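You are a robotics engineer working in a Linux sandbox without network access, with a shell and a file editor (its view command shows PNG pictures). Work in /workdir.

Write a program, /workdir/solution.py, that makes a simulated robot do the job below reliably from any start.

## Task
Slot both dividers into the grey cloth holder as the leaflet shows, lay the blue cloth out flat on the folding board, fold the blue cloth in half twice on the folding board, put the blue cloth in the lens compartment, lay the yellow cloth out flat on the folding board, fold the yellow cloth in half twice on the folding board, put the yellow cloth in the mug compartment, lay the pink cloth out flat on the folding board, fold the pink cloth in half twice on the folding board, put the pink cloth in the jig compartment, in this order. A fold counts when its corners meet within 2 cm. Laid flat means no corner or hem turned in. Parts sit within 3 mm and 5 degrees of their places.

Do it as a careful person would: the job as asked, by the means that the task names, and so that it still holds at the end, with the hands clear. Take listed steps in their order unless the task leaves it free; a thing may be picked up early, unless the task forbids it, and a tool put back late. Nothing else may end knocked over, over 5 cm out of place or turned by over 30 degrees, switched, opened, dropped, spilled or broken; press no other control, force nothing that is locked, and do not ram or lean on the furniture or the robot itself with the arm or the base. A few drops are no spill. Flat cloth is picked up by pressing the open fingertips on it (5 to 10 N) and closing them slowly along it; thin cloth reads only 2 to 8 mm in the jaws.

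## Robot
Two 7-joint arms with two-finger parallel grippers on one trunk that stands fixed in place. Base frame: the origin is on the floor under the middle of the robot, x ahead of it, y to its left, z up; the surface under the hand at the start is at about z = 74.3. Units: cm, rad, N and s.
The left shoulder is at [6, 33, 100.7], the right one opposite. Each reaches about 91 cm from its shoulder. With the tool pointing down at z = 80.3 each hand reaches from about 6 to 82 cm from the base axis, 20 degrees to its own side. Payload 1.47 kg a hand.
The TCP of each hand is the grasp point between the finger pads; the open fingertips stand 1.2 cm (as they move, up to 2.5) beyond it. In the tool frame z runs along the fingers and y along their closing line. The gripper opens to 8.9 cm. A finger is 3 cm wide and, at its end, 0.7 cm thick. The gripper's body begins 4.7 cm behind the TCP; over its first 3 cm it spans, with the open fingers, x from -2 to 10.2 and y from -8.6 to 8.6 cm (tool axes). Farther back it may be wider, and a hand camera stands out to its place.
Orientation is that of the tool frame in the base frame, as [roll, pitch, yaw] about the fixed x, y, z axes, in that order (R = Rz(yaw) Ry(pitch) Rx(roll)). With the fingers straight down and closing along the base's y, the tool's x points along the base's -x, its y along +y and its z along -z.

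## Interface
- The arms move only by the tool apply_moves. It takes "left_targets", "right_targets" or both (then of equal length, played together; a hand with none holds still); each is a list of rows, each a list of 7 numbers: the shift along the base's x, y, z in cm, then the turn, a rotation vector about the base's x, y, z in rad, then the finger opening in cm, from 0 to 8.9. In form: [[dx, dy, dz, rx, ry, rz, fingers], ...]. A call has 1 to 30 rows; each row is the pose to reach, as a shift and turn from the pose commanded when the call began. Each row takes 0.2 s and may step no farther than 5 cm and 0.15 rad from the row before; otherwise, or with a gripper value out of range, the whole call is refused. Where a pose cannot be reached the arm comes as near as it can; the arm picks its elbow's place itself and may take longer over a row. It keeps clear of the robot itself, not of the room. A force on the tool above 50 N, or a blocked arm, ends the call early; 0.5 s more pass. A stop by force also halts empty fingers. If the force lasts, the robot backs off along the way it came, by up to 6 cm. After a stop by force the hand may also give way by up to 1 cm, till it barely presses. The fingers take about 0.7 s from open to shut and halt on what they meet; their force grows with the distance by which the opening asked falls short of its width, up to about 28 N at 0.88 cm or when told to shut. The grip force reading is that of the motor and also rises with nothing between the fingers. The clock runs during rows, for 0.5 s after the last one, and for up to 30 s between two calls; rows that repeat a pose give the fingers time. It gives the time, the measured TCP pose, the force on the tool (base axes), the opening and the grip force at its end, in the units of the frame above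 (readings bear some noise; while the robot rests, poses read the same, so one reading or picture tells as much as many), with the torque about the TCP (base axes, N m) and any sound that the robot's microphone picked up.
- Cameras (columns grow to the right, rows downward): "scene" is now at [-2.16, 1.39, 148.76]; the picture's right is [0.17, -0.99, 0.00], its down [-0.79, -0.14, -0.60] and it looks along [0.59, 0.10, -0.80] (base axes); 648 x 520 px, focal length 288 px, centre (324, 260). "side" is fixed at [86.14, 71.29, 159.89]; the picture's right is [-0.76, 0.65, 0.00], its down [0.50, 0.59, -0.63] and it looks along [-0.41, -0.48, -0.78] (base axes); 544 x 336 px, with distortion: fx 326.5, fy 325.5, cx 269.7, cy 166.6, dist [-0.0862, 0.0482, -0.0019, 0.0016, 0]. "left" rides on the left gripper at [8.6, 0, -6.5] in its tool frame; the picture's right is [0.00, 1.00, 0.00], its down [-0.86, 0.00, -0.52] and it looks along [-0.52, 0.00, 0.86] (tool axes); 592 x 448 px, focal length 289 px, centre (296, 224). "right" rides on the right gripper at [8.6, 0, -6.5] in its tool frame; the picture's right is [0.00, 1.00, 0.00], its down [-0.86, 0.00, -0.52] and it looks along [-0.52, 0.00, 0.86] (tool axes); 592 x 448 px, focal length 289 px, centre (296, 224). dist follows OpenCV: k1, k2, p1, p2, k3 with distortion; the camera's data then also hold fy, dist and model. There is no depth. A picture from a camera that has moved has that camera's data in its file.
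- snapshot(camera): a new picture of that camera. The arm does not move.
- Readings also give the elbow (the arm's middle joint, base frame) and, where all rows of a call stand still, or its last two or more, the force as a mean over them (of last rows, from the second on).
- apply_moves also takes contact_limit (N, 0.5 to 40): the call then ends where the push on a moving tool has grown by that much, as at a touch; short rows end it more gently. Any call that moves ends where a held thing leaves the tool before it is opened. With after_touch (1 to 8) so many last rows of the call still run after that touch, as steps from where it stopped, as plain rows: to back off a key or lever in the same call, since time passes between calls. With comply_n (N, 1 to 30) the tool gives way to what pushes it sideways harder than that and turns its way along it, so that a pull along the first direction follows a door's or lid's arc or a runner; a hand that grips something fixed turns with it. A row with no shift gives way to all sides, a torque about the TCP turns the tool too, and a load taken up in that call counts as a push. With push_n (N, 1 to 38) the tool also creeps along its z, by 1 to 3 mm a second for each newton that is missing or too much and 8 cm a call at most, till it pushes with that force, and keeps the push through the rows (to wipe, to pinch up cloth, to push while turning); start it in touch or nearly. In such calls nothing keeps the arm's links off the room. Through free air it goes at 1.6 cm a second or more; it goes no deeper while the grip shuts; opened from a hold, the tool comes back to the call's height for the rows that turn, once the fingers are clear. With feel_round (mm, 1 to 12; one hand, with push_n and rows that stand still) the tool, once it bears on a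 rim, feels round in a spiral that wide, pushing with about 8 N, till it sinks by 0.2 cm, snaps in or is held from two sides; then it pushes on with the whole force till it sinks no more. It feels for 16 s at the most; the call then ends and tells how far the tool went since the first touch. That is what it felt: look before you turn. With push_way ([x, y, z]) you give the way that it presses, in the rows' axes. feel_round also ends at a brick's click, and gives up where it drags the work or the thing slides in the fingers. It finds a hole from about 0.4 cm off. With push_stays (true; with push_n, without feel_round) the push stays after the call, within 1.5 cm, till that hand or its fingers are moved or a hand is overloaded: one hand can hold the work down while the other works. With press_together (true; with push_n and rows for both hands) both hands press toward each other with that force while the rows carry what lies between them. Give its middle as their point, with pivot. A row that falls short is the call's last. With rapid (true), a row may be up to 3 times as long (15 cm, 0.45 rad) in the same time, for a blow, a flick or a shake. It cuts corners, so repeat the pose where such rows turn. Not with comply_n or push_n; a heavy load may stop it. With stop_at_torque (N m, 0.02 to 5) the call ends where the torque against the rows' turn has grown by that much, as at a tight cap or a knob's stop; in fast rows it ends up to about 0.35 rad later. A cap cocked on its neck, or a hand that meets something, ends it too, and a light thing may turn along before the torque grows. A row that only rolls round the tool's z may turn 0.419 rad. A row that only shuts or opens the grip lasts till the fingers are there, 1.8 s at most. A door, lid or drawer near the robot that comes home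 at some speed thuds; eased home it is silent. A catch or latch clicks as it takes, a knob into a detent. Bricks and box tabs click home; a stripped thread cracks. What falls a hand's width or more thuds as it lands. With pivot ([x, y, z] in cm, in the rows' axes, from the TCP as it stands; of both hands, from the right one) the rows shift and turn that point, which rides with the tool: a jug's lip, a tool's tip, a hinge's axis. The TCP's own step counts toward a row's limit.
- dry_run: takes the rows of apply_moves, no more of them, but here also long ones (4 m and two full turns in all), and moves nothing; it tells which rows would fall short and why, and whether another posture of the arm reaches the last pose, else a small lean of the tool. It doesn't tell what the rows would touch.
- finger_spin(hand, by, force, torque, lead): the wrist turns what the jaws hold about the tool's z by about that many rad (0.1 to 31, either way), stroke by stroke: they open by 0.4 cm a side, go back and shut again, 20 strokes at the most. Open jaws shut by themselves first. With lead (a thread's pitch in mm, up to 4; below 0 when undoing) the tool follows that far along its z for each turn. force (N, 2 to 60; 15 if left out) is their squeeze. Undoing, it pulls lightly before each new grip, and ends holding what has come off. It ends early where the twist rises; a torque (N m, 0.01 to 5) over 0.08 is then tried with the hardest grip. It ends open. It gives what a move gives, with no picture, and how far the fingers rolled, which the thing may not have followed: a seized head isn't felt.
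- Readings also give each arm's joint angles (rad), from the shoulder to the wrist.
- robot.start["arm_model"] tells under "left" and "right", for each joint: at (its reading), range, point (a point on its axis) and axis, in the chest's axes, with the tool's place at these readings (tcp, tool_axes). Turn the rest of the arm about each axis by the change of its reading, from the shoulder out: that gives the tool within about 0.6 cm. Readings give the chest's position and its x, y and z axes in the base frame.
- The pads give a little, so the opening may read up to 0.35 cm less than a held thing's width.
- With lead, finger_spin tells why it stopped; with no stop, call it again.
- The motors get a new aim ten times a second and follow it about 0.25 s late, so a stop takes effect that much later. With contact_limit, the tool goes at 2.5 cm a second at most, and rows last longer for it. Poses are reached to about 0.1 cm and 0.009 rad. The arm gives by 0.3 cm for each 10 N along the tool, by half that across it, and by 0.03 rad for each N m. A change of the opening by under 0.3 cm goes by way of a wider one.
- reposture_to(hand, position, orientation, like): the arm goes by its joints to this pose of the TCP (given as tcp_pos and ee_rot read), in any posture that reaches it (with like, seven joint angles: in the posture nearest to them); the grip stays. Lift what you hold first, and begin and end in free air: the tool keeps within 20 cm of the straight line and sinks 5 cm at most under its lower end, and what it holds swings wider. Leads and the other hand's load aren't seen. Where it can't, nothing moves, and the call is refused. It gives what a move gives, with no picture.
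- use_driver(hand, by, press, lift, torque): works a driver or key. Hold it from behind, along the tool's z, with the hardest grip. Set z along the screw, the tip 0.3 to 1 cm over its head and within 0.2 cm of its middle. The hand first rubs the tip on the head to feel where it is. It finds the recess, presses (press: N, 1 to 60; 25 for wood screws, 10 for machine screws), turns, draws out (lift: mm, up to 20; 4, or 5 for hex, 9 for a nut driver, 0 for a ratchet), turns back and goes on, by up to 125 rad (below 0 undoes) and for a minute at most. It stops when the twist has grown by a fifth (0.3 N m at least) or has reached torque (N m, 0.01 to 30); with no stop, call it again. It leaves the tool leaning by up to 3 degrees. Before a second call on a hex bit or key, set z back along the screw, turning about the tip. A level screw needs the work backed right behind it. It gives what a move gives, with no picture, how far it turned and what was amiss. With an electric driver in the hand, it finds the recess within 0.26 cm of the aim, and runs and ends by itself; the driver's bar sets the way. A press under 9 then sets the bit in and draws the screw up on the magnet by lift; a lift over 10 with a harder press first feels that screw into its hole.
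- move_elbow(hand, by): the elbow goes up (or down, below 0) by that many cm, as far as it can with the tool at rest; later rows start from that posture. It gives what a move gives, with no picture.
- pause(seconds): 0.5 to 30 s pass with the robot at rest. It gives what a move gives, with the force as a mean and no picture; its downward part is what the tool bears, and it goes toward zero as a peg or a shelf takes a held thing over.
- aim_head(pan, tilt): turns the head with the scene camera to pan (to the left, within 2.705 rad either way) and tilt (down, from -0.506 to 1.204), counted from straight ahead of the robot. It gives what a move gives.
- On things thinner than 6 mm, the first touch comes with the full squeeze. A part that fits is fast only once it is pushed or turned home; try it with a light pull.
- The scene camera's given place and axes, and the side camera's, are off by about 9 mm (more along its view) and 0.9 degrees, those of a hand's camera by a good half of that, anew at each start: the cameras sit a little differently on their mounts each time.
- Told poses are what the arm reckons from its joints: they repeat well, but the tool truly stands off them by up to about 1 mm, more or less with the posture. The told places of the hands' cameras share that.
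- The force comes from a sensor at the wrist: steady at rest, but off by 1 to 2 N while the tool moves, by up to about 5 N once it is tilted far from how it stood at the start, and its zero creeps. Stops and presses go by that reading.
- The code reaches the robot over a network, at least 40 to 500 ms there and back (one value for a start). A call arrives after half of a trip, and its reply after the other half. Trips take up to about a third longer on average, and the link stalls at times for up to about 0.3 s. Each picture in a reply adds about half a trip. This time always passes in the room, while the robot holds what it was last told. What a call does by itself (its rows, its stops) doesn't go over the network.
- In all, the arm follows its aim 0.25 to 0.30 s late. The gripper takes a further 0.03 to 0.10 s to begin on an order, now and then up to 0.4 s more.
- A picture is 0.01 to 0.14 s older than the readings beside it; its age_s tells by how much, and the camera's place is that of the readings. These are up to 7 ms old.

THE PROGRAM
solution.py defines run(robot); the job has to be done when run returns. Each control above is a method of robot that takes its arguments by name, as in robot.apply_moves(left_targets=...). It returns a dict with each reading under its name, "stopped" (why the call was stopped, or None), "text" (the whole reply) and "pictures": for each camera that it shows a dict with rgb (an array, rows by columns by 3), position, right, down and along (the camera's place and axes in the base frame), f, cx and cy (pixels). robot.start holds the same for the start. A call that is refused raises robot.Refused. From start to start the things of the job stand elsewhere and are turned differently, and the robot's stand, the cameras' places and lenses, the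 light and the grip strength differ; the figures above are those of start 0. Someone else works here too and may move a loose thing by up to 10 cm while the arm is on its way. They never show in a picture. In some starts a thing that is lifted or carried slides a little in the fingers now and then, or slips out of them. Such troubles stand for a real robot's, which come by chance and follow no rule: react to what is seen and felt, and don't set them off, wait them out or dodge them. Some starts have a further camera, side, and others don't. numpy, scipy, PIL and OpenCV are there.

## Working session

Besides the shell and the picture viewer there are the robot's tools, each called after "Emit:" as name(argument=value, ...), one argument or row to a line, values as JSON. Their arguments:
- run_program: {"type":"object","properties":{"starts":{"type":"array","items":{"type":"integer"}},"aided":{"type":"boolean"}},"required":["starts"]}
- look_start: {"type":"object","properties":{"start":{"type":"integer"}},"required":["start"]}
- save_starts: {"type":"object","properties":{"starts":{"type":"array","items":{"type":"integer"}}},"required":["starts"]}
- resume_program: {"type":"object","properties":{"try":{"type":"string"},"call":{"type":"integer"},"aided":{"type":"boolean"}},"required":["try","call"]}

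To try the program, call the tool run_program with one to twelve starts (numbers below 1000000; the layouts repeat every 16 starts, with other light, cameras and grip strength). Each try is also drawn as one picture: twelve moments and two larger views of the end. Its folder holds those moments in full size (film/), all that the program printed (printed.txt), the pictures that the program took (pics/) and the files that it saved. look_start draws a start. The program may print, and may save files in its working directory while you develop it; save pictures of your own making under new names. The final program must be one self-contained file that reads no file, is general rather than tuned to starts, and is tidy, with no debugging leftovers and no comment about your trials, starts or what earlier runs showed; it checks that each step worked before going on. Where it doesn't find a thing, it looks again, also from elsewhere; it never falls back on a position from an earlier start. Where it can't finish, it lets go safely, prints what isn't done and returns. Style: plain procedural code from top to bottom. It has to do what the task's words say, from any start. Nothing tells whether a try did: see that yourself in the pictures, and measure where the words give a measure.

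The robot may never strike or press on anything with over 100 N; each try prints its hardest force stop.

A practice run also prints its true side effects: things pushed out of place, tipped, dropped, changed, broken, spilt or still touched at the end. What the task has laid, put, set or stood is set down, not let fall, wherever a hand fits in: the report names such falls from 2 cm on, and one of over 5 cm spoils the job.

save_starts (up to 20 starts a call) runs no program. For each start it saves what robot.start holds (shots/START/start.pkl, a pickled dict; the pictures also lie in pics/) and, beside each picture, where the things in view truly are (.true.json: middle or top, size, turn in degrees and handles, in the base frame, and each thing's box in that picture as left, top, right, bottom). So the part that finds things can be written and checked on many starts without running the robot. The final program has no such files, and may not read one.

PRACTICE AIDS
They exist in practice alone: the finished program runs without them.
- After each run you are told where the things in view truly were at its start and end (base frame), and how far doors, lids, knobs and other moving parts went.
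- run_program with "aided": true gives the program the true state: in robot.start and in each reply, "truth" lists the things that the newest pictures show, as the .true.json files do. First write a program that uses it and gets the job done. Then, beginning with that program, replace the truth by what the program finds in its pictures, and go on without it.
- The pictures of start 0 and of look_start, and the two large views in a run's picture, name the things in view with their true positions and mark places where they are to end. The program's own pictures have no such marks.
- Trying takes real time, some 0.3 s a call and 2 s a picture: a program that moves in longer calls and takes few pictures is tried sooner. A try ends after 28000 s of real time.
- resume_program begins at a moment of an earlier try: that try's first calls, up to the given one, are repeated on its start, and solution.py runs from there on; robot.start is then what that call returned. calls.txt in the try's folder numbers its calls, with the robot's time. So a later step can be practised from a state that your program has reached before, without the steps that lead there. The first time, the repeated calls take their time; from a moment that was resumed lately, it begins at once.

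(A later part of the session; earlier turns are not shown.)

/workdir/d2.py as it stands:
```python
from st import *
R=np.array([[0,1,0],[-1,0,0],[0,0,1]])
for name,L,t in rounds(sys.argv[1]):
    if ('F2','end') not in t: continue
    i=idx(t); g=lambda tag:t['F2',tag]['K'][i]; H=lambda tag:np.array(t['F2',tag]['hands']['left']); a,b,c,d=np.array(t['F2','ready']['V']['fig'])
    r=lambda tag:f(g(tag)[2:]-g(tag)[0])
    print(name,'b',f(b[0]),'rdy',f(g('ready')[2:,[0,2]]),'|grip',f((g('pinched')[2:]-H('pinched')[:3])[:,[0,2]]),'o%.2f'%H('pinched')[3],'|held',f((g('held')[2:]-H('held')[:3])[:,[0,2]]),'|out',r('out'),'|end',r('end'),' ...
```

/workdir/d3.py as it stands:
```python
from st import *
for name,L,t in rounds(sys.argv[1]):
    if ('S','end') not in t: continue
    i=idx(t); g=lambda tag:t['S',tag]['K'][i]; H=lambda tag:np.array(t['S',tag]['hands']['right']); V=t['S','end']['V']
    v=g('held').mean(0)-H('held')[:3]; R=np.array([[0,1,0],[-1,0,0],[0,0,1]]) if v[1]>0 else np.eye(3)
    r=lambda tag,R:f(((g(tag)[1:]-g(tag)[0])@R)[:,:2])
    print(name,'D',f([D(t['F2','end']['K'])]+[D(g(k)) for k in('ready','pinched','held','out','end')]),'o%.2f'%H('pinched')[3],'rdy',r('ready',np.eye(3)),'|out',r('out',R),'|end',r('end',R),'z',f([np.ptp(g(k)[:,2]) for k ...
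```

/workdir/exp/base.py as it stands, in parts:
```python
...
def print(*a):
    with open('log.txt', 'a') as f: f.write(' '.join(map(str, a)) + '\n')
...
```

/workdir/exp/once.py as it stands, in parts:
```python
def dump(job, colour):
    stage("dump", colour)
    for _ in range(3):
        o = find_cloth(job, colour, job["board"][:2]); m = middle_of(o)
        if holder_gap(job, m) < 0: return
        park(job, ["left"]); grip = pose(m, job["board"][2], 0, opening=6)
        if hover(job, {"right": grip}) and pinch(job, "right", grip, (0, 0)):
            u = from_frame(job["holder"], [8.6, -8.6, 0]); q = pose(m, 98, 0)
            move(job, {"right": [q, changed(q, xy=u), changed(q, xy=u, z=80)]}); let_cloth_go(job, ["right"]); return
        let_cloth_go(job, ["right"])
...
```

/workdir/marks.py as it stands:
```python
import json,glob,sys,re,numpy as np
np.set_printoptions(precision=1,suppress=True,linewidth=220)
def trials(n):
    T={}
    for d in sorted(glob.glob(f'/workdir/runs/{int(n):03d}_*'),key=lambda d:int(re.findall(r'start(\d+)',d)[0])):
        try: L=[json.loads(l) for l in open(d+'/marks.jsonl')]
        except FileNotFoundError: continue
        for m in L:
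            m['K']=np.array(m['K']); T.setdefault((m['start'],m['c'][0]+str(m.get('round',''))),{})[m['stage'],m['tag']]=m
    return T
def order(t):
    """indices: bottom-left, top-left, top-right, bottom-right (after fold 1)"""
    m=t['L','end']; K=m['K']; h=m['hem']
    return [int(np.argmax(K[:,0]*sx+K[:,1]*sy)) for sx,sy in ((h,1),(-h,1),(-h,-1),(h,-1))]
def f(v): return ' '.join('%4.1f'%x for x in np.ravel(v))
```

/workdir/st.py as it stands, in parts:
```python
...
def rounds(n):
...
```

Emit:
run_program(
  starts=[96,97,98,100,101,103,105,106,108,109,110,111],
  aided=true,
)

```text
start 96: the program crashed; ended at 529 s after 253 calls; force stops 0; side effects: cl lens cloth is still touched; picture: runs/045_start96/film.png
truly, at the start (base frame, cm): green divider middle [69.0, 13.5, 76.6], turned -90.0 degrees; orange divider middle [73.0, 13.5, 76.6], turned -90.0 degrees; blue cloth middle [42.8, 45.5, 75.4], its own corners [[48.0, 37.5, 75.8], [54.5, 53.0, 74.2], [35.3, 55.5, 74.1], [33.3, 38.0, 74.4]], 47% lying open; folding board top [50.0, 13.5, 74.3], turned 90.0 degrees; lens compartment top [43.9, -14.9, 74.4], turned 90.0 degrees; yellow cloth middle [54.8, 43.5, 75.5], its own corners [[49.5, 34.4, 74.1], [58.7, 34.6, 74.1], [60.0, 50.8, 74.1], [49.6, 49.1, 74.1]], 31% lying open; mug compartment top [43.9, -32.1, 74.4], turned 90.0 degrees; pink cloth middle [71.2, 47.3, 75.2], its own corners [[81.6, 38.4, 74.7], [78.9, 58.6, 74.1], [64.5, 56.0, 74.1], [61.1, 38.2, 74.1]], 51% lying open; jig compartment top [61.1, -14.9, 74.4], turned 90.0 degrees
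truly, at the end (base frame, cm): green divider middle [52.5, -23.6, 76.6], turned -90.0 degrees; orange divider middle [52.5, -23.5, 76.6], turned 180.0 degrees; blue cloth middle [52.5, 12.2, 75.3], its own corners [[57.8, 12.2, 76.3], [52.3, 21.4, 74.9], [37.8, 11.7, 74.4], [57.3, 2.2, 75.8]], 38% lying open; folding board top [50.0, 13.5, 74.3], turned 90.0 degrees; lens compartment top [43.9, -14.9, 74.4], turned 90.0 degrees; yellow cloth middle [54.9, 43.4, 75.4], its own corners [[52.4, 33.7, 74.1], [59.0, 34.5, 74.1], [60.0, 50.8, 74.1], [49.6, 49.1, 74.1]], 32% lying open; mug compartment top [43.9, -32.1, 74.4], turned 90.0 degrees; pink cloth middle [71.2, 47.3, 75.2], its own corners [[81.6, 38.4, 74.7], [78.9, 58.6, 74.1], [64.5, 56.0, 74.1], [61.1, 38.2, 74.1]], 51% lying open; jig compartment top [61.1, -14.9, 74.4], turned 90.0 degrees; leaflet middle [88.6, 15.2, 87.3], turned -96.0 degrees
Traceback (most recent call last):
  File "solution.py", line 1538, in run
    step(job, colour)
    ~~~~^^^^^^^^^^^^^
  File "solution.py", line 1651, in put_away
    if colour != "pink": dump(job, colour)
                         ~~~~^^^^^^^^^^^^^
  File "solution.py", line 1632, in dump
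    move(job, {"right": [q, changed(q, xy=u), changed(q, xy=u, z=80)]}); let_cloth_go(job, ["right"]); return
                            ~~~~~~~^^^^^^^^^
  File "solution.py", line 96, in changed
    q[where] = value
    ~^^^^^^^
ValueError: could not broadcast input array from shape (3,) into shape (2,)

start 97: the program crashed; ended at 968 s after 387 calls; force stops 0; side effects: cl mug cloth is still touched; picture: runs/045_start97/film.png
truly, at the start (base frame, cm): green divider middle [69.0, -1.5, 76.6], turned -90.0 degrees; orange divider middle [77.2, 0.7, 76.2], turned -89.0 degrees; blue cloth middle [42.3, 26.6, 75.4], its own corners [[49.4, 18.3, 74.1], [53.6, 33.0, 77.0], [33.2, 36.2, 74.1], [31.7, 15.2, 74.2]], 53% lying open; folding board top [50.0, -1.5, 74.3], turned 90.0 degrees; lens compartment top [43.9, -29.9, 74.4], turned 90.0 degrees; yellow cloth middle [54.8, 28.6, 75.5], its own corners [[49.1, 19.6, 74.1], [58.7, 19.6, 74.1], [60.0, 35.8, 74.1], [49.7, 34.2, 74.1]], 31% lying open; mug compartment top [43.9, -47.1, 74.4], turned 90.0 degrees; pink cloth middle [73.4, 33.4, 74.1], its own corners [[85.0, 18.2, 74.1], [88.5, 44.0, 74.2], [62.5, 47.7, 74.1], [59.8, 22.5, 76.7]], 100% lying open; jig compartment top [61.1, -29.9, 74.4], turned 90.0 degrees
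truly, at the end (base frame, cm): green divider middle [52.5, -38.5, 76.6], turned -90.0 degrees; orange divider middle [52.5, -38.4, 76.6], turned -180.0 degrees; blue cloth middle [44.6, -29.9, 75.1], its own corners [[38.1, -23.9, 74.5], [38.7, -24.8, 75.0], [37.7, -24.8, 74.6], [42.9, -24.5, 74.7]], 27% lying open; folding board top [50.0, -1.5, 74.3], turned 90.0 degrees; lens compartment top [43.9, -29.9, 74.4], turned 90.0 degrees; yellow cloth middle [49.8, -1.4, 74.9], its own corners [[62.1, 10.5, 74.5], [39.2, 10.3, 74.4], [38.5, -11.6, 74.4], [60.7, -13.0, 74.5]], 78% lying open; mug compartment top [43.9, -47.1, 74.4], turned 90.0 degrees; pink cloth middle [73.4, 33.3, 74.1], its own corners [[85.0, 18.2, 74.1], [88.5, 44.0, 74.2], [62.5, 47.8, 74.1], [59.2, 22.1, 74.2]], 100% lying open; jig compartment top [61.1, -29.9, 74.4], turned 90.0 degrees; leaflet middle [90.1, -2.8, 87.3], turned -87.0 degrees
Traceback (most recent call last):
  File "solution.py", line 1538, in run
    step(job, colour)
    ~~~~^^^^^^^^^^^^^
  File "solution.py", line 1651, in put_away
    if colour != "pink": dump(job, colour)
                         ~~~~^^^^^^^^^^^^^
  File "solution.py", line 1632, in dump
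    move(job, {"right": [q, changed(q, xy=u), changed(q, xy=u, z=80)]}); let_cloth_go(job, ["right"]); return
                            ~~~~~~~^^^^^^^^^
  File "solution.py", line 96, in changed
    q[where] = value
    ~^^^^^^^
ValueError: could not broadcast input array from shape (3,) into shape (2,)

start 98: the program crashed; ended at 532 s after 239 calls; force stops 0; side effects: cl lens cloth is still touched; picture: runs/045_start98/film.png
truly, at the start (base frame, cm): green divider middle [59.0, -21.5, 76.6], turned -90.0 degrees; orange divider middle [63.0, -21.5, 76.6], turned -90.0 degrees; blue cloth middle [33.2, 11.3, 75.5], its own corners [[40.1, 2.6, 77.0], [45.5, 19.4, 74.2], [25.6, 20.7, 74.1], [27.1, 0.9, 74.3]], 44% lying open; folding board top [40.0, -21.5, 74.3], turned 90.0 degrees; lens compartment top [33.9, -49.9, 74.4], turned 90.0 degrees; yellow cloth middle [44.8, 8.5, 75.5], its own corners [[39.1, -0.5, 74.1], [48.6, -0.4, 74.1], [50.0, 15.8, 74.1], [39.6, 14.2, 74.1]], 31% lying open; mug compartment top [33.9, -67.1, 74.4], turned 90.0 degrees; pink cloth middle [63.1, 11.6, 74.2], its own corners [[75.2, -3.1, 74.1], [77.8, 22.6, 74.2], [51.7, 25.6, 74.1], [49.7, 0.0, 76.1]], 100% lying open; jig compartment top [51.1, -49.9, 74.4], turned 90.0 degrees; leaflet middle [75.1, -25.7, 87.3], turned -92.0 degrees
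truly, at the end (base frame, cm): green divider middle [42.5, -58.5, 76.6], turned -90.0 degrees; orange divider middle [42.5, -58.5, 76.6], turned -180.0 degrees; blue cloth middle [39.2, -21.0, 74.8], its own corners [[49.3, -34.0, 74.4], [28.3, -31.6, 74.4], [28.7, -9.9, 75.3], [50.4, -10.2, 74.4]], 78% lying open; folding board top [40.0, -21.5, 74.3], turned 90.0 degrees; lens compartment top [33.9, -49.9, 74.4], turned 90.0 degrees; yellow cloth middle [44.7, 8.4, 75.4], its own corners [[40.5, -1.3, 74.1], [48.6, -0.4, 74.1], [50.0, 15.9, 74.1], [39.1, 13.8, 74.1]], 32% lying open; mug compartment top [33.9, -67.1, 74.4], turned 90.0 degrees; pink cloth middle [63.1, 11.6, 74.1], its own corners [[75.2, -3.1, 74.1], [77.8, 22.6, 74.2], [51.7, 25.6, 74.1], [49.6, 0.1, 76.0]], 100% lying open; jig compartment top [51.1, -49.9, 74.4], turned 90.0 degrees; leaflet middle [75.1, -25.7, 87.3], turned -92.0 degrees
Traceback (most recent call last):
  File "solution.py", line 1538, in run
    step(job, colour)
    ~~~~^^^^^^^^^^^^^
  File "solution.py", line 1651, in put_away
    if colour != "pink": dump(job, colour)
                         ~~~~^^^^^^^^^^^^^
  File "solution.py", line 1632, in dump
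    move(job, {"right": [q, changed(q, xy=u), changed(q, xy=u, z=80)]}); let_cloth_go(job, ["right"]); return
                            ~~~~~~~^^^^^^^^^
  File "solution.py", line 96, in changed
    q[where] = value
    ~^^^^^^^
ValueError: could not broadcast input array from shape (3,) into shape (2,)

start 100: the program crashed; ended at 900 s after 427 calls; force stops 0; side effects: cl mug cloth is still touched; picture: runs/045_start100/film.png
truly, at the start (base frame, cm): green divider middle [64.0, -6.5, 76.6], turned -90.0 degrees; orange divider middle [67.9, -6.8, 76.6], turned -90.0 degrees; blue cloth middle [35.3, 20.9, 75.2], its own corners [[38.3, 11.7, 74.1], [44.9, 29.6, 76.2], [28.0, 30.6, 74.1], [25.9, 11.8, 74.3]], 50% lying open; folding board top [45.0, -6.5, 74.3], turned 90.0 degrees; lens compartment top [38.9, -34.9, 74.4], turned 90.0 degrees; yellow cloth middle [49.8, 23.5, 75.5], its own corners [[44.6, 14.4, 74.1], [53.7, 14.6, 74.1], [55.0, 30.8, 74.1], [44.6, 29.2, 74.1]], 31% lying open; mug compartment top [38.9, -52.1, 74.4], turned 90.0 degrees; pink cloth middle [69.0, 25.9, 74.1], its own corners [[83.0, 12.9, 74.1], [82.2, 38.8, 74.2], [55.9, 38.3, 74.1], [56.7, 12.6, 74.2]], 100% lying open; jig compartment top [56.1, -34.9, 74.4], turned 90.0 degrees; leaflet middle [82.6, -12.2, 87.3], turned -94.0 degrees
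truly, at the end (base frame, cm): green divider middle [47.5, -43.5, 76.6], turned -90.0 degrees; orange divider middle [47.5, -43.5, 76.6], turned -180.0 degrees; blue cloth middle [39.0, -35.5, 74.9], its own corners [[33.6, -29.3, 75.3], [32.5, -30.2, 75.0], [32.9, -29.2, 74.8], [32.8, -29.5, 74.5]], 28% lying open; folding board top [45.0, -6.5, 74.3], turned 90.0 degrees; lens compartment top [38.9, -34.9, 74.4], turned 90.0 degrees; yellow cloth middle [30.4, -3.0, 75.0], its own corners [[23.3, -6.0, 76.0], [23.9, -6.6, 74.2], [24.3, -8.5, 74.0], [25.3, -8.1, 74.0]], 21% lying open; mug compartment top [38.9, -52.1, 74.4], turned 90.0 degrees; pink cloth middle [69.0, 25.8, 74.1], its own corners [[83.0, 12.9, 74.1], [82.2, 38.8, 74.2], [55.9, 38.3, 74.1], [56.9, 12.3, 74.2]], 100% lying open; jig compartment top [56.1, -34.9, 74.4], turned 90.0 degrees
Traceback (most recent call last):
  File "solution.py", line 1538, in run
    step(job, colour)
    ~~~~^^^^^^^^^^^^^
  File "solution.py", line 1651, in put_away
    if colour != "pink": dump(job, colour)
                         ~~~~^^^^^^^^^^^^^
  File "solution.py", line 1632, in dump
    move(job, {"right": [q, changed(q, xy=u), changed(q, xy=u, z=80)]}); let_cloth_go(job, ["right"]); return
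                            ~~~~~~~^^^^^^^^^
  File "solution.py", line 96, in changed
    q[where] = value
    ~^^^^^^^
ValueError: could not broadcast input array from shape (3,) into shape (2,)

start 101: the program crashed; ended at 580 s after 239 calls; force stops 0; side effects: cl lens cloth is still touched; picture: runs/045_start101/film.png
truly, at the start (base frame, cm): green divider middle [64.0, 3.5, 76.6], turned -90.0 degrees; orange divider middle [68.0, 3.5, 76.6], turned -90.0 degrees; blue cloth middle [35.7, 30.4, 75.4], its own corners [[42.7, 25.4, 74.1], [43.9, 39.6, 76.7], [27.9, 39.2, 74.1], [29.2, 20.8, 74.1]], 44% lying open; folding board top [45.0, 3.5, 74.3], turned 90.0 degrees; lens compartment top [38.9, -24.9, 74.4], turned 90.0 degrees; yellow cloth middle [49.8, 33.5, 75.5], its own corners [[44.1, 24.6, 74.1], [53.7, 24.6, 74.1], [55.0, 40.8, 74.1], [44.6, 39.2, 74.1]], 31% lying open; mug compartment top [38.9, -42.1, 74.4], turned 90.0 degrees; pink cloth middle [65.0, 32.4, 75.5], its own corners [[60.4, 24.3, 74.1], [67.0, 21.6, 74.2], [68.9, 42.8, 74.3], [59.6, 39.9, 74.1]], 32% lying open; jig compartment top [56.1, -24.9, 74.4], turned 90.0 degrees; leaflet middle [82.9, -2.6, 87.3], turned -90.0 degrees
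truly, at the end (base frame, cm): green divider middle [47.5, -33.5, 76.6], turned -90.0 degrees; orange divider middle [47.6, -33.5, 76.6], turned -180.0 degrees; blue cloth middle [46.1, 4.0, 75.0], its own corners [[34.1, -7.5, 74.7], [55.1, -7.3, 74.8], [57.1, 13.6, 75.9], [40.5, 13.4, 75.5]], 64% lying open; folding board top [45.0, 3.5, 74.3], turned 90.0 degrees; lens compartment top [38.9, -24.9, 74.4], turned 90.0 degrees; yellow cloth middle [49.8, 33.5, 75.4], its own corners [[47.4, 23.9, 74.1], [53.7, 24.6, 74.1], [55.0, 40.8, 74.1], [44.6, 39.2, 74.1]], 32% lying open; mug compartment top [38.9, -42.1, 74.4], turned 90.0 degrees; pink cloth middle [65.0, 32.4, 75.5], its own corners [[60.4, 24.3, 74.1], [67.0, 21.6, 74.2], [68.9, 42.8, 74.3], [59.6, 39.9, 74.1]], 32% lying open; jig compartment top [56.1, -24.9, 74.4], turned 90.0 degrees; leaflet middle [82.9, -2.6, 87.3], turned -90.0 degrees
Traceback (most recent call last):
  File "solution.py", line 1538, in run
    step(job, colour)
    ~~~~^^^^^^^^^^^^^
  File "solution.py", line 1651, in put_away
    if colour != "pink": dump(job, colour)
                         ~~~~^^^^^^^^^^^^^
  File "solution.py", line 1632, in dump
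    move(job, {"right": [q, changed(q, xy=u), changed(q, xy=u, z=80)]}); let_cloth_go(job, ["right"]); return
                            ~~~~~~~^^^^^^^^^
  File "solution.py", line 96, in changed
    q[where] = value
    ~^^^^^^^
ValueError: could not broadcast input array from shape (3,) into shape (2,)

start 103: the program ran to its end; ended at 358 s after 240 calls; force stops 0; side effects: none; picture: runs/045_start103/film.png
truly, at the start (base frame, cm): green divider middle [64.0, -1.5, 76.6], turned -90.0 degrees; orange divider middle [68.0, -1.5, 76.6], turned -90.0 degrees; blue cloth middle [37.6, 30.0, 75.6], its own corners [[44.1, 23.2, 76.3], [49.0, 38.5, 75.2], [30.2, 40.3, 75.3], [29.0, 19.4, 74.8]], 44% lying open; folding board top [45.0, -1.5, 74.3], turned 90.0 degrees; lens compartment top [38.9, -29.9, 74.4], turned 90.0 degrees; yellow cloth middle [49.8, 28.5, 75.5], its own corners [[44.1, 19.5, 74.1], [53.7, 19.6, 74.1], [55.0, 35.8, 74.1], [44.6, 34.2, 74.1]], 31% lying open; mug compartment top [38.9, -47.1, 74.4], turned 90.0 degrees; pink cloth middle [67.1, 31.9, 75.2], its own corners [[75.2, 23.7, 74.6], [74.8, 41.8, 74.1], [57.6, 40.5, 74.1], [57.9, 22.5, 74.1]], 47% lying open; jig compartment top [56.1, -29.9, 74.4], turned 90.0 degrees; leaflet middle [81.4, 4.8, 87.3], turned -89.0 degrees
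truly, at the end (base frame, cm): green divider middle [47.5, -38.6, 76.6], turned -90.0 degrees; orange divider middle [68.0, -1.5, 76.6], turned -90.0 degrees; blue cloth middle [37.6, 30.0, 75.6], its own corners [[44.1, 23.2, 76.3], [49.0, 38.5, 75.2], [30.2, 40.3, 75.3], [29.0, 19.4, 74.8]], 44% lying open; folding board top [45.0, -1.5, 74.3], turned 90.0 degrees; lens compartment top [38.9, -29.9, 74.4], turned 90.0 degrees; yellow cloth middle [49.8, 28.5, 75.5], its own corners [[44.1, 19.5, 74.1], [53.7, 19.6, 74.1], [55.0, 35.8, 74.1], [44.6, 34.2, 74.1]], 31% lying open; mug compartment top [38.9, -47.1, 74.4], turned 90.0 degrees; pink cloth middle [67.1, 31.9, 75.2], its own corners [[75.2, 23.7, 74.6], [74.8, 41.8, 74.1], [57.6, 40.5, 74.1], [57.9, 22.5, 74.1]], 47% lying open; jig compartment top [56.1, -29.9, 74.4], turned 90.0 degrees
Stopped, as it would not go into its slots. Not done: slot the orange divider; lay out, fold and stow the blue cloth; lay out, fold and stow the yellow cloth; lay out, fold and stow the pink cloth

start 105: the program crashed; ended at 1126 s after 479 calls; force stops 0; side effects: cl mug cloth is still touched; picture: runs/045_start105/film.png
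truly, at the start (base frame, cm): green divider middle [64.0, 3.5, 76.6], turned -90.0 degrees; orange divider middle [68.0, 3.5, 76.6], turned -90.0 degrees; blue cloth middle [37.0, 34.0, 75.4], its own corners [[42.7, 26.3, 76.0], [48.2, 42.3, 74.6], [28.1, 43.3, 74.1], [29.0, 24.6, 74.4]], 47% lying open; folding board top [45.0, 3.5, 74.3], turned 90.0 degrees; lens compartment top [38.9, -24.9, 74.4], turned 90.0 degrees; yellow cloth middle [49.8, 33.5, 75.5], its own corners [[44.1, 24.5, 74.1], [53.7, 24.6, 74.1], [55.0, 40.8, 74.1], [44.6, 39.2, 74.1]], 31% lying open; mug compartment top [38.9, -42.1, 74.4], turned 90.0 degrees; pink cloth middle [64.9, 33.7, 75.3], its own corners [[73.5, 23.5, 74.1], [72.8, 44.4, 74.1], [57.1, 43.0, 74.1], [55.4, 26.9, 74.1]], 49% lying open; jig compartment top [56.1, -24.9, 74.4], turned 90.0 degrees
truly, at the end (base frame, cm): green divider middle [47.5, -33.4, 76.6], turned -90.0 degrees; orange divider middle [47.5, -33.5, 76.6], turned -180.0 degrees; blue cloth middle [39.0, -24.3, 75.0], its own corners [[34.0, -17.8, 75.0], [32.4, -18.5, 74.9], [33.9, -16.6, 74.5], [33.8, -18.8, 75.9]], 30% lying open; folding board top [45.0, 3.5, 74.3], turned 90.0 degrees; lens compartment top [38.9, -24.9, 74.4], turned 90.0 degrees; yellow cloth middle [31.2, -2.8, 75.0], its own corners [[25.7, -7.8, 74.6], [25.4, -6.5, 74.9], [25.2, -7.4, 74.7], [25.0, -7.5, 74.3]], 21% lying open; mug compartment top [38.9, -42.1, 74.4], turned 90.0 degrees; pink cloth middle [64.8, 33.6, 75.2], its own corners [[73.6, 23.5, 74.1], [72.9, 44.4, 74.1], [56.8, 43.2, 74.1], [55.8, 23.3, 74.2]], 53% lying open; jig compartment top [56.1, -24.9, 74.4], turned 90.0 degrees
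Traceback (most recent call last):
  File "solution.py", line 1538, in run
    step(job, colour)
    ~~~~^^^^^^^^^^^^^
  File "solution.py", line 1651, in put_away
    if colour != "pink": dump(job, colour)
                         ~~~~^^^^^^^^^^^^^
  File "solution.py", line 1632, in dump
    move(job, {"right": [q, changed(q, xy=u), changed(q, xy=u, z=80)]}); let_cloth_go(job, ["right"]); return
                            ~~~~~~~^^^^^^^^^
  File "solution.py", line 96, in changed
    q[where] = value
    ~^^^^^^^
ValueError: could not broadcast input array from shape (3,) into shape (2,)

start 106: the program ran to its end; ended at 1348 s after 597 calls; force stops 0; side effects: none; picture: runs/045_start106/film.png
truly, at the start (base frame, cm): green divider middle [64.0, 3.5, 76.6], turned -90.0 degrees; orange divider middle [70.3, 3.2, 76.2], turned -91.0 degrees; blue cloth middle [38.0, 36.1, 75.3], its own corners [[45.8, 27.2, 76.0], [50.5, 44.4, 74.7], [31.5, 46.6, 74.1], [31.0, 23.9, 74.8]], 52% lying open; folding board top [45.0, 3.5, 74.3], turned 90.0 degrees; lens compartment top [38.9, -24.9, 74.4], turned 90.0 degrees; yellow cloth middle [49.8, 33.5, 75.5], its own corners [[44.0, 24.5, 74.1], [53.7, 24.6, 74.1], [55.0, 40.8, 74.1], [44.6, 39.2, 74.1]], 31% lying open; mug compartment top [38.9, -42.1, 74.4], turned 90.0 degrees; pink cloth middle [65.1, 35.2, 75.3], its own corners [[73.9, 25.0, 74.1], [73.3, 45.8, 74.1], [57.2, 44.5, 74.1], [55.6, 27.6, 74.1]], 50% lying open; jig compartment top [56.1, -24.9, 74.4], turned 90.0 degrees
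truly, at the end (base frame, cm): green divider middle [47.5, -33.6, 76.6], turned -90.0 degrees; orange divider middle [47.5, -33.5, 76.6], turned -180.0 degrees; blue cloth middle [39.7, -25.4, 75.1], its own corners [[32.9, -20.1, 74.6], [32.7, -21.3, 74.5], [32.9, -21.2, 75.8], [33.6, -21.1, 75.5]], 25% lying open; folding board top [45.0, 3.5, 74.3], turned 90.0 degrees; lens compartment top [38.9, -24.9, 74.4], turned 90.0 degrees; yellow cloth middle [39.6, -42.3, 75.0], its own corners [[34.2, -35.4, 74.6], [34.8, -37.6, 75.4], [33.4, -36.2, 74.7], [34.9, -34.6, 74.7]], 29% lying open; mug compartment top [38.9, -42.1, 74.4], turned 90.0 degrees; pink cloth middle [30.6, -2.8, 74.7], its own corners [[23.5, -8.2, 74.5], [24.2, -8.7, 73.9], [24.4, -8.8, 73.8], [24.8, -9.0, 73.9]], 27% lying open; jig compartment top [56.1, -24.9, 74.4], turned 90.0 degrees

start 108: the program ran to its end; ended at 217 s after 141 calls; force stops 0; side effects: none; picture: runs/045_start108/film.png
truly, at the start (base frame, cm): green divider middle [69.1, 13.7, 76.6], turned -90.0 degrees; orange divider middle [73.0, 13.5, 76.6], turned -90.0 degrees; blue cloth middle [40.8, 45.5, 75.2], its own corners [[48.9, 37.7, 74.1], [50.6, 55.1, 74.1], [32.7, 55.0, 74.1], [31.6, 35.3, 74.1]], 50% lying open; folding board top [50.0, 13.5, 74.3], turned 90.0 degrees; lens compartment top [43.9, -14.9, 74.4], turned 90.0 degrees; yellow cloth middle [54.8, 43.5, 75.5], its own corners [[49.0, 34.6, 74.1], [58.7, 34.6, 74.1], [60.0, 50.8, 74.1], [49.6, 49.2, 74.1]], 31% lying open; mug compartment top [43.9, -32.1, 74.4], turned 90.0 degrees; pink cloth middle [72.2, 46.8, 74.2], its own corners [[87.1, 35.0, 74.1], [84.1, 60.8, 74.2], [58.0, 57.7, 74.6], [60.9, 32.7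, 74.2]], 100% lying open; jig compartment top [61.1, -14.9, 74.4], turned 90.0 degrees; leaflet middle [87.5, 12.4, 87.3], turned -86.0 degrees
truly, at the end (base frame, cm): green divider middle [52.5, -23.6, 76.6], turned -90.0 degrees; orange divider middle [71.3, 13.3, 75.8], turned -88.0 degrees; blue cloth middle [40.8, 45.5, 75.2], its own corners [[48.9, 37.7, 74.1], [50.6, 55.1, 74.1], [32.7, 55.0, 74.1], [31.6, 35.3, 74.1]], 50% lying open; folding board top [50.0, 13.5, 74.3], turned 90.0 degrees; lens compartment top [43.9, -14.9, 74.4], turned 90.0 degrees; yellow cloth middle [54.8, 43.5, 75.5], its own corners [[49.0, 34.6, 74.1], [58.7, 34.6, 74.1], [60.0, 50.8, 74.1], [49.6, 49.2, 74.1]], 31% lying open; mug compartment top [43.9, -32.1, 74.4], turned 90.0 degrees; pink cloth middle [72.2, 46.8, 74.2], its own corners [[87.1, 35.0, 74.1], [84.1, 60.8, 74.2], [58.0, 57.7, 74.6], [60.9, 32.7, 74.2]], 100% lying open; jig compartment top [61.1, -14.9, 74.4], turned 90.0 degrees; leaflet middle [87.5, 12.4, 87.3], turned -86.0 degrees
Stopped, as it would not go into its slots. Not done: slot the orange divider; lay out, fold and stow the blue cloth; lay out, fold and stow the yellow cloth; lay out, fold and stow the pink cloth

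start 109: the program ran to its end; ended at 1373 s after 641 calls; force stops 0; side effects: none; picture: runs/045_start109/film.png
truly, at the start (base frame, cm): green divider middle [59.0, -31.5, 76.6], turned -90.0 degrees; orange divider middle [63.0, -31.5, 76.6], turned -90.0 degrees; blue cloth middle [34.0, 3.1, 75.6], its own corners [[41.7, -4.7, 76.8], [45.8, 12.1, 74.1], [25.0, 10.7, 75.1], [26.9, -10.1, 74.3]], 52% lying open; folding board top [40.0, -31.5, 74.3], turned 90.0 degrees; lens compartment top [33.9, -59.9, 74.4], turned 90.0 degrees; yellow cloth middle [44.8, -1.5, 75.5], its own corners [[39.0, -10.4, 74.1], [48.7, -10.4, 74.1], [50.0, 5.8, 74.1], [39.6, 4.2, 74.1]], 31% lying open; mug compartment top [33.9, -77.1, 74.4], turned 90.0 degrees; pink cloth middle [60.9, 2.4, 75.3], its own corners [[67.2, -5.4, 75.4], [72.3, 10.6, 74.1], [51.2, 9.8, 74.4], [50.9, -7.6, 74.1]], 48% lying open; jig compartment top [51.1, -59.9, 74.4], turned 90.0 degrees
truly, at the end (base frame, cm): green divider middle [42.5, -68.6, 76.6], turned -90.0 degrees; orange divider middle [42.5, -68.5, 76.6], turned -180.0 degrees; blue cloth middle [33.1, -59.8, 75.4], its own corners [[30.7, -53.5, 75.1], [28.0, -53.9, 74.9], [27.8, -53.9, 74.7], [30.7, -53.7, 76.0]], 25% lying open; folding board top [40.0, -31.5, 74.3], turned 90.0 degrees; lens compartment top [33.9, -59.9, 74.4], turned 90.0 degrees; yellow cloth middle [34.6, -77.4, 75.0], its own corners [[30.1, -70.9, 75.3], [27.1, -72.6, 74.5], [29.0, -70.0, 74.5], [30.2, -70.7, 74.5]], 29% lying open; mug compartment top [33.9, -77.1, 74.4], turned 90.0 degrees; pink cloth middle [40.4, -31.9, 74.5], its own corners [[28.7, -46.5, 74.5], [53.6, -43.1, 74.4], [52.0, -18.4, 74.4], [27.5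, -21.0, 74.4]], 99% lying open; jig compartment top [51.1, -59.9, 74.4], turned 90.0 degrees

start 110: the program crashed; ended at 590 s after 235 calls; force stops 0; side effects: cl lens cloth is still touched; picture: runs/045_start110/film.png
truly, at the start (base frame, cm): green divider middle [69.0, 8.5, 76.6], turned -90.0 degrees; orange divider middle [73.0, 8.5, 76.6], turned -90.0 degrees; blue cloth middle [44.8, 41.0, 75.8], its own corners [[53.0, 32.9, 74.2], [53.5, 50.0, 76.5], [38.2, 51.1, 74.1], [38.3, 29.9, 74.1]], 46% lying open; folding board top [50.0, 8.5, 74.3], turned 90.0 degrees; lens compartment top [43.9, -19.9, 74.4], turned 90.0 degrees; yellow cloth middle [54.8, 38.5, 75.5], its own corners [[49.7, 29.3, 74.1], [58.7, 29.6, 74.1], [60.0, 45.8, 74.1], [49.6, 44.2, 74.1]], 31% lying open; mug compartment top [43.9, -37.1, 74.4], turned 90.0 degrees; pink cloth middle [73.5, 41.4, 74.1], its own corners [[89.7, 31.5, 74.1], [83.7, 56.7, 74.2], [58.4, 50.8, 75.1], [63.9, 26.1, 74.2]], 100% lying open; jig compartment top [61.1, -19.9, 74.4], turned 90.0 degrees; leaflet middle [87.1, 5.7, 87.3], turned -95.0 degrees
truly, at the end (base frame, cm): green divider middle [52.5, -28.5, 76.6], turned -90.0 degrees; orange divider middle [52.5, -28.4, 76.6], turned -180.0 degrees; blue cloth middle [49.7, 8.1, 74.8], its own corners [[37.5, 19.5, 74.7], [38.6, -2.9, 74.5], [59.6, -4.2, 74.4], [59.9, 20.4, 74.5]], 80% lying open; folding board top [50.0, 8.5, 74.3], turned 90.0 degrees; lens compartment top [43.9, -19.9, 74.4], turned 90.0 degrees; yellow cloth middle [54.5, 38.1, 75.4], its own corners [[50.8, 28.2, 74.1], [59.3, 29.1, 74.1], [60.0, 45.8, 74.1], [48.5, 43.2, 74.1]], 34% lying open; mug compartment top [43.9, -37.1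, 74.4], turned 90.0 degrees; pink cloth middle [73.4, 41.4, 74.1], its own corners [[89.7, 31.5, 74.1], [83.7, 56.7, 74.2], [58.2, 50.9, 74.1], [63.9, 26.1, 74.2]], 100% lying open; jig compartment top [61.1, -19.9, 74.4], turned 90.0 degrees; leaflet middle [87.1, 5.7, 87.3], turned -95.0 degrees
Traceback (most recent call last):
  File "solution.py", line 1538, in run
    step(job, colour)
    ~~~~^^^^^^^^^^^^^
  File "solution.py", line 1651, in put_away
    if colour != "pink": dump(job, colour)
                         ~~~~^^^^^^^^^^^^^
  File "solution.py", line 1632, in dump
    move(job, {"right": [q, changed(q, xy=u), changed(q, xy=u, z=80)]}); let_cloth_go(job, ["right"]); return
                            ~~~~~~~^^^^^^^^^
  File "solution.py", line 96, in changed
    q[where] = value
    ~^^^^^^^
ValueError: could not broadcast input array from shape (3,) into shape (2,)

start 111: the program crashed; ended at 854 s after 389 calls; force stops 0; side effects: cl mug cloth is still touched; picture: runs/045_start111/film.png
truly, at the start (base frame, cm): green divider middle [74.0, 2.9, 76.6], turned -90.0 degrees; orange divider middle [78.0, 3.5, 76.6], turned -90.0 degrees; blue cloth middle [50.0, 34.2, 76.0], its own corners [[56.5, 25.9, 74.1], [60.2, 42.3, 75.9], [43.1, 44.4, 76.2], [41.4, 22.9, 74.1]], 49% lying open; folding board top [55.0, 3.5, 74.3], turned 90.0 degrees; lens compartment top [48.9, -24.9, 74.4], turned 90.0 degrees; yellow cloth middle [59.8, 33.5, 75.5], its own corners [[54.3, 24.4, 74.1], [63.7, 24.6, 74.1], [65.0, 40.8, 74.1], [54.6, 39.2, 74.1]], 31% lying open; mug compartment top [48.9, -42.1, 74.4], turned 90.0 degrees; pink cloth middle [75.5, 34.7, 75.2], its own corners [[86.0, 25.6, 74.7], [84.2, 45.4, 74.1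], [66.3, 43.2, 74.1], [67.4, 24.5, 74.1]], 51% lying open; jig compartment top [66.1, -24.9, 74.4], turned 90.0 degrees
truly, at the end (base frame, cm): green divider middle [57.5, -33.5, 76.6], turned -90.0 degrees; orange divider middle [57.5, -33.5, 76.6], turned 180.0 degrees; blue cloth middle [49.0, -25.3, 74.9], its own corners [[43.1, -19.3, 75.3], [42.2, -20.0, 75.0], [43.0, -19.2, 74.8], [43.1, -19.2, 74.5]], 28% lying open; folding board top [55.0, 3.5, 74.3], turned 90.0 degrees; lens compartment top [48.9, -24.9, 74.4], turned 90.0 degrees; yellow cloth middle [55.5, 2.6, 75.0], its own corners [[61.7, -12.6, 74.6], [56.1, 3.7, 75.0], [51.2, 15.8, 74.4], [57.3, 7.6, 74.4]], 42% lying open; mug compartment top [48.9, -42.1, 74.4], turned 90.0 degrees; pink cloth middle [75.5, 34.6, 75.2], its own corners [[86.1, 25.6, 74.7], [84.2, 45.4, 74.1], [66.3, 43.2, 74.1], [68.4, 23.3, 74.1]], 52% lying open; jig compartment top [66.1, -24.9, 74.4], turned 90.0 degrees; leaflet middle [93.3, 3.5, 87.3], turned -81.0 degrees
Traceback (most recent call last):
  File "solution.py", line 1538, in run
    step(job, colour)
    ~~~~^^^^^^^^^^^^^
  File "solution.py", line 1651, in put_away
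    if colour != "pink": dump(job, colour)
                         ~~~~^^^^^^^^^^^^^
  File "solution.py", line 1632, in dump
    move(job, {"right": [q, changed(q, xy=u), changed(q, xy=u, z=80)]}); let_cloth_go(job, ["right"]); return
                            ~~~~~~~^^^^^^^^^
  File "solution.py", line 96, in changed
    q[where] = value
    ~^^^^^^^
ValueError: could not broadcast input array from shape (3,) into shape (2,)
```

```bash
cd /workdir; sed -i 's/\[8.6, -8.6, 0\]);/[8.6, -8.6, 0])[:2];/' exp/once.py; python3 st.py 45 v > view/o1; python3 - <<'E' > view/o2
from st import *
for name,L,t in rounds(45):
    V=L[0]['V']; p=[m for m in L if m['tag']=='pinched']
    print('%4.1f %.1f h%d o%.2f'%(V['slant'],V['bite'],V['high'],p[0]['hands']['left'][3]))
E
paste view/o2 view/o1; python3 d2.py 45 | cut -c1-200; python3 d3.py 45 share2 share3 depth3; for s in 103 108; do sed -n '58,85p' runs/045_start$s/log.txt | cut -c1-130; done
```

```text
 0.8 5.4 h1 o0.43	 96b0 f47s47s53t31u35u35u35s35u35u35u35s35t47 @479
-0.8 5.4 h5 o0.28	 97b0 f53t72s75 0.98 F1  0.1 -3.8 | 0.5  0.1 z0.2 F2 -0.8  1.3 z1.0 D 4.3 S 5.2 (5.2) @576
 0.8 6.8 h1 o0.48	 97y0 f33s54s68t76t81s84t90 @901
-0.8 6.8 h9 o0.41	 98b0 f44s42s42t57s59t94s94 @512
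 0.8 5.4 h5 o0.40	100b0 f50f56t82s84 0.97 F1  0.2  0.1 | 0.1  0.5 z0.3 F2 -0.8 -0.3 z0.9 D 1.4 S 1.4 (1.5) @527
-0.8 5.4 h1 o0.55	100y0 f32s54 0.98 F1  0.7  0.3 |-0.2  0.7 z0.5 F2 -1.6 -1.5 z0.7 D 2.2 @882
-0.8 5.4 h9 o0.40	101b0 f44s49t44s47s51t63s64 @552
-0.8 5.4 h1 o0.46	105b0 f47s86 1.00 F1 -0.4  0.8 | 1.2  1.2 z0.3 F2 -0.4  0.4 z1.2 D 2.1 S 2.4 (2.6) @583
-0.8 6.8 h9 o0.68	105y0 f32u47u47s47s51t98s98 0.97 F1  0.7 -0.3 | 0.5  0.2 z0.5 F2 -1.3 -0.6 z1.0 D 1.4 @1107
 0.8 6.8 h5 o0.78	106b0 f52s71s73t75s75 0.99 F1  0.5  0.5 | 0.2  0.8 z0.5 F2 -0.5 -0.6 z1.6 D 1.8 S 1.2 (1.6) @623
 0.0 6.4 h1 o0.44	106y0 f32s62s97t97s98 0.98 F1 -0.4 -0.8 | 0.3 -0.5 z0.8 F2 -2.1  0.7 z1.0 D 2.2 S 3.0 (3.1) @1069
 0.8 5.4 h9 o1.04	106p0 f54t79s79 1.00 F1  0.5 -0.2 |-0.2  0.4 z0.4 F2 -0.8 -1.1 z0.9 D 1.4 @1322
-0.8 5.4 h5 o0.75	109b0 f52t77s76t83s85s97 1.00 F1 -0.1 -0.2 | 0.4  0.3 z0.5 F2 -2.9  0.4 z1.9 D 2.9 S 2.9 (3.2) @681
-0.8 6.8 h1 o0.82	109y0 f34s56t91s97s90t96 0.98 F1  1.5 -0.5 | 0.3 -0.1 z0.2 F2 -2.7 -0.6 z1.9 D 2.8 S 3.6 (3.6) @1191
 0.0 6.4 h9 o0.44	109p0 f50s95t94s95 @1366
-0.8 6.8 h9 o0.38	110b0 f46s48s65t65s66s95t95 @542
 0.0 6.4 h1 o0.31	111b0 f49t88s90 0.98 F1  0.4  0.3 |-0.1  0.6 z0.4 F2 -0.5 -0.6 z0.8 D 1.2 S 1.2 (1.3) @491
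 0.8 5.4 h9 o0.56	111y0 f34t55t55t55t56t56t56t56t56t56t56t56t56t56t56 @811
 97b0 b -20.1 rdy -20.3 -0.4 -20.3 -0.7 |grip -1.9  2.0 -2.0  1.0 o0.25 |held  2.5  1.5  0.5  2.3 |out -0.2  0.9  0.8 -1.1  1.3  1.9 |end  0.0  1.0  0.1 -0.8  1.3  0.9 p35
100b0 b -20.9 rdy -20.7 -0.5 -20.9 -1.3 |grip -1.8  2.5 -1.4  1.7 o0.28 |held  1.7  2.6  1.2  2.1 |out  0.3  0.5  0.9 -0.8 -0.3  0.9 |end  0.4  0.4  0.4 -0.8 -0.3  0.8 p37
100y0 b -21.4 rdy -20.6 -0.1 -21.3 -0.8 |grip -1.4  2.0 -1.6  1.6 o0.28 |held  1.3  2.0  1.0  2.0 |out -1.1 -0.6  0.4 -1.6 -1.5  0.8 |end -1.1 -0.6  0.2 -1.6 -1.5  0.6 p58
105b0 b -20.7 rdy -19.9 -0.1 -20.8 -1.3 |grip -0.7  1.5 -1.6  1.9 o0.27 |held  0.8  1.3  0.9  2.5 |out -0.8 -0.8  0.4 -0.4  0.5  1.4 |end -0.9 -0.8  0.2 -0.4  0.4  1.1 p42
105y0 b -20.0 rdy -19.8 -0.3 -20.0 -0.4 |grip -1.8  2.2 -1.3  1.5 o0.27 |held  1.6  2.4  0.9  2.0 |out -0.3 -0.9  0.5 -1.4 -0.6  0.6 |end -0.2 -0.9  0.4 -1.3 -0.6  0.6 p71
106b0 b -20.7 rdy -20.0 -0.1 -20.5 -1.1 |grip -1.0  1.4 -1.2  1.6 o0.41 |held  0.9  1.3  1.1  1.9 |out -0.8 -0.2  1.7 -0.8 -0.8  2.0 |end -0.8 -0.5  1.1 -0.5 -0.6  1.5 p41
106y0 b -20.2 rdy -19.9 -0.2 -19.5 -0.3 |grip -1.4  1.0 -0.8  0.2 o0.22 |held  0.5  1.5 -0.5  1.2 |out -0.5 -0.2  0.5 -2.1  0.7  1.0 |end -0.4 -0.1  0.5 -2.1  0.7  0.6 p69
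106p0 b -20.8 rdy -20.5 -0.5 -20.6 -1.4 |grip -1.1  2.4 -1.6  1.4 o0.30 |held  1.5  2.2  0.9  2.0 |out -0.3 -0.6  0.2 -0.8 -1.1  0.8 |end -0.2 -0.6  0.1 -0.8 -1.1  0.7 p90
109b0 b -20.4 rdy -19.9 -0.1 -20.0 -1.1 |grip -1.4 -0.4 -2.9 -1.3 o0.24 |held  1.4 -0.7  0.2  0.6 |out -2.2 -0.1  0.7 -2.9  0.4  1.7 |end -2.2  0.0  0.6 -2.9  0.4  1.6 p47
109y0 b -20.8 rdy -20.4 -0.3 -20.6 -0.6 |grip -1.2 -0.4 -1.4 -0.4 o0.27 |held -0.7  0.9 -0.9  0.8 |out -3.6 -0.7  3.1 -3.8 -0.7  2.8 |end -1.3 -0.5  0.9 -2.7 -0.6  1.8 p77
111b0 b -20.6 rdy -20.3 -0.3 -20.8 -0.8 |grip -1.5  2.7 -1.4  1.7 o0.28 |held  1.5  2.7  1.1  2.2 |out  0.5  0.0  0.3 -0.5 -0.7  0.7 |end  0.5  0.0  0.3 -0.5 -0.6  0.7 p35
 97b0 D  4.3  4.4  4.5  4.8  4.8  5.2 o0.39 rdy  0.3  4.0  0.5 -0.4  0.6  0.6 |out  0.5  4.5  0.8 -0.3  0.9  0.6 |end  0.6  4.8  0.9 -0.4  0.9  0.6 z  1.0  0.5 0.62 0.84 3.0 p39
100b0 D  1.4  1.4  1.3  1.1  1.4  1.4 o0.45 rdy -0.7  0.2  0.3 -0.4 -0.5  0.8 |out -0.3  0.1  0.8 -0.4 -0.2  0.6 |end -0.3  0.1  0.7 -0.3 -0.2  0.8 z  0.9  0.8 0.86 0.84 2.5 p41
105b0 D  2.1  2.2  1.8  1.8  1.7  2.4 o0.46 rdy  0.4 -0.8 -0.8  1.0  0.2  0.4 |out  1.1 -1.0  0.1  0.4  1.2  0.2 |end  1.9 -1.5  1.2  0.1  2.2 -0.1 z  1.1  1.4 0.75 0.72 2.5 p46
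106b0 D  1.8  1.8  0.9  0.7  1.4  1.2 o0.52 rdy -1.8  0.4 -0.7  0.8 -0.9  0.6 |out -1.3  0.3 -0.1  0.8  0.1  0.3 |end -1.2  0.2 -0.2  0.9 -0.1  0.2 z  1.6  1.3 0.86 0.72 3.0 p45
106y0 D  2.2  2.2  2.5  4.1  2.9  3.0 o0.37 rdy -1.2  1.3 -0.2  0.3  0.6  2.1 |out  0.2  0.9  1.2 -0.6  2.9  0.5 |end -0.8  0.7  0.8 -0.8  2.2  0.6 z  1.8  0.8 0.75 0.72 2.5 p73
109b0 D  2.9  3.8  3.6  3.3  2.9  2.9 o0.37 rdy  0.1  0.1 -0.5  2.8 -0.3  3.8 |out  0.1  0.2 -0.2  2.7  0.1  2.9 |end  0.0  0.2 -0.4  2.9 -0.2  2.9 z  2.3  1.3 0.62 0.84 2.5 p51
109y0 D  2.8  2.7  3.3  4.1  3.5  3.6 o0.37 rdy -1.5  0.5 -0.1 -0.1 -1.2  2.4 |out -0.7 -1.2  1.8 -3.0  0.2 -0.1 |end -0.7 -1.2  1.9 -3.1  0.2 -0.1 z  1.2  0.8 0.62 0.72 2.5 p81
111b0 D  1.2  1.2  1.0  1.6  1.3  1.2 o0.43 rdy -0.9  0.1 -0.2 -0.6 -0.8  0.4 |out  0.0 -0.1  0.8 -1.0  0.1 -0.1 |end  0.0 -0.1  0.8 -0.9  0.1  0.0 z  0.9  0.8 0.75 0.72 3.0 p39
  #58 [sits_in_slots>pressed_home] t=116.9 | r [47.41, -25.62, 80.0, 0.0, -0.0, -0.0] F=[-0.1, -0.3, 0.2] o=0.0 g=19.7
  #59 [pressed_home>touch_down] t=119.2 | r [47.55, -25.57, 78.84, -0.0, 0.0, -0.0] F=[0.3, -0.4, 0.0] o=0.0 g=19.4 TOUCH
  #60 [pressed_home>rise] t=120.3 | r [47.39, -25.62, 84.78, -0.0, 0.0, -0.0] F=[0.3, -0.3, -0.5] o=0.0 g=19.3
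  #61 [locate_divider>park] t=122.2 | r [41.78, -37.62, 104.24, -0.12, 0.0, 0.0] F=[0.5, -0.4, -0.4] o=8.87 g=0.0
  #62 photo p018 scene None
  #63 photo p019 scene None
  #64 photo p020 scene None
  #65 photo p021 scene None
  #66 photo p022 scene None
  #67 [hand_search>look_at] t=136.1 | l [56.41, 1.13, 108.97, -0.56, 0.27, -0.17] F=[-0.2, 0.2, -0.5] o=8.87 g=0.0
  #68 photo p023 left None
  #69 [hand_search>park] t=139.7 | l [41.91, 34.42, 104.24, 0.04, 0.0, -0.0] F=[0.2, -0.1, -0.3] o=8.87 g=0.1
  #70 [hand_search>look_at] t=141.8 | r [55.71, -22.62, 108.97, 0.2, 0.32, 0.07] F=[0.4, -0.3, -0.4] o=8.87 g=0.1
  #71 photo p024 right None
  #72 [hand_search>park] t=143.8 | r [41.84, -37.6, 104.22, -0.13, 0.0, 0.0] F=[0.2, 0.0, -0.3] o=8.87 g=0.0
  #73 [hand_search>look_at] t=146.7 | l [55.87, 19.71, 108.99, -0.26, 0.32, -0.09] F=[0.3, -0.1, -0.6] o=8.87 g=0.1
  #74 photo p025 left None
  #75 [hand_search>park] t=148.7 | l [41.83, 34.37, 104.2, 0.04, 0.01, -0.01] F=[0.2, 0.2, -0.4] o=8.87 g=0.0
  #76 [hand_search>look_at] t=150.4 | r [42.22, -37.86, 109.21, -0.14, 0.32, -0.05] F=[0.2, 0.1, -0.1] o=8.87 g=0.0
  #77 photo p026 right None
  #78 [locate_divider>park] t=152.2 | r [41.85, -37.57, 104.17, -0.13, 0.0, 0.0] F=[-0.2, 0.0, -0.6] o=8.87 g=0.1
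  #79 photo p027 scene None
  #80 photo p028 scene None
  #81 photo p029 scene None
  #82 photo p030 scene None
  #83 photo p031 scene None
  #84 [hand_search>look_at] t=166.1 | l [56.42, 1.25, 108.97, -0.56, 0.28, -0.17] F=[0.1, 0.0, -0.3] o=8.87 g=0.1
  #85 photo p032 left None
  #58 [sits_in_slots>pressed_home] t=112.9 | r [52.49, -10.41, 80.01, 0.0, -0.0, -0.0] F=[0.0, 0.2, -0.8] o=0.0 g=18.3
  #59 [pressed_home>touch_down] t=115.0 | r [52.51, -10.38, 78.94, 0.0, -0.0, 0.0] F=[-0.4, -0.3, 0.3] o=0.0 g=18.0 TOUCH
  #60 [pressed_home>rise] t=116.1 | r [52.45, -10.42, 84.83, 0.01, 0.0, 0.0] F=[-0.2, -0.2, -0.6] o=0.0 g=18.0
  #61 [locate_divider>park] t=117.9 | r [47.03, -22.42, 104.21, 0.25, 0.0, -0.0] F=[-0.4, 0.5, -0.8] o=8.89 g=0.0
  #62 photo p018 scene None
  #63 photo p019 scene None
  #64 photo p020 scene None
  #65 photo p021 scene None
  #66 [divider_view>look_at] t=131.5 | r [57.69, 12.29, 96.35, 0.05, 0.5, 0.02] F=[0.1, 0.1, -1.0] o=8.89 g=0.2
  #67 photo p022 right None
  #68 [slot_divider>fetch_divider] t=135.7 | r [73.01, 10.0, 80.61, 1.61, 0.11, 0.5] F=[-1.1, 0.4, 0.5] o=2.36 g=0.1
  #69 [slot_divider>fetch_divider] t=137.9 | r [73.08, 10.06, 76.72, 1.6, 0.11, 0.51] F=[-1.1, 0.5, 0.8] o=2.36 g=0.0
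  #70 [fetch_divider>set_fingers] t=139.5 | r [72.84, 10.13, 76.68, 1.6, 0.1, 0.51] F=[-4.0, 0.3, 1.2] o=0.42 g=20.6
  #71 [slot_divider>fetch_divider] t=141.0 | r [73.25, 9.9, 79.21, 1.6, 0.11, 0.5] F=[-0.9, 0.2, -0.5] o=0.42 g=20.8
  #72 [slot_divider>fetch_divider] t=143.1 | r [66.75, -2.39, 83.41, 1.6, 0.09, 0.49] F=[0.3, -1.4, 0.7] o=0.0 g=17.6 !! stopped i
  #73 [let_divider_go>set_fingers] t=144.7 | r [66.57, -1.97, 83.38, 1.61, 0.09, 0.5] F=[-1.0, 0.2, 0.6] o=2.39 g=0.1
  #74 [let_divider_go>rise] t=145.9 | r [66.51, -1.93, 87.37, 1.61, 0.08, 0.5] F=[-0.6, 0.6, 0.2] o=2.39 g=0.1
  #75 [slot_divider>rise] t=146.8 | r [66.52, -1.9, 87.38, 1.61, 0.08, 0.5] F=[-0.8, 0.5, 0.5] o=2.39 g=0.0
  #76 [locate_divider>park] t=149.8 | r [47.09, -22.52, 104.29, 0.25, 0.0, 0.0] F=[0.0, 0.2, -0.6] o=8.89 g=0.1
  #77 photo p023 scene None
  #78 [divider_view>look_at] t=152.8 | r [54.23, 12.89, 96.35, 0.05, 0.5, 0.03] F=[0.4, -0.3, -1.7] o=8.89 g=0.0
  #79 photo p024 right None
  #80 [divider_view>look_at] t=154.5 | r [58.66, 12.85, 96.33, 0.04, 0.5, 0.02] F=[0.6, 0.2, -1.1] o=8.89 g=0.1
  #81 photo p025 right None
  #82 [divider_view>look_at] t=156.0 | r [58.99, 12.93, 96.36, 0.04, 0.5, 0.02] F=[0.3, -0.2, -1.3] o=8.89 g=0.0
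  #83 photo p026 right None
  #84 [locate_divider>park] t=158.7 | r [47.02, -22.38, 104.31, 0.25, 0.0, -0.0] F=[-0.9, 0.3, -0.1] o=8.89 g=0.1
  #85 photo p027 scene None
```

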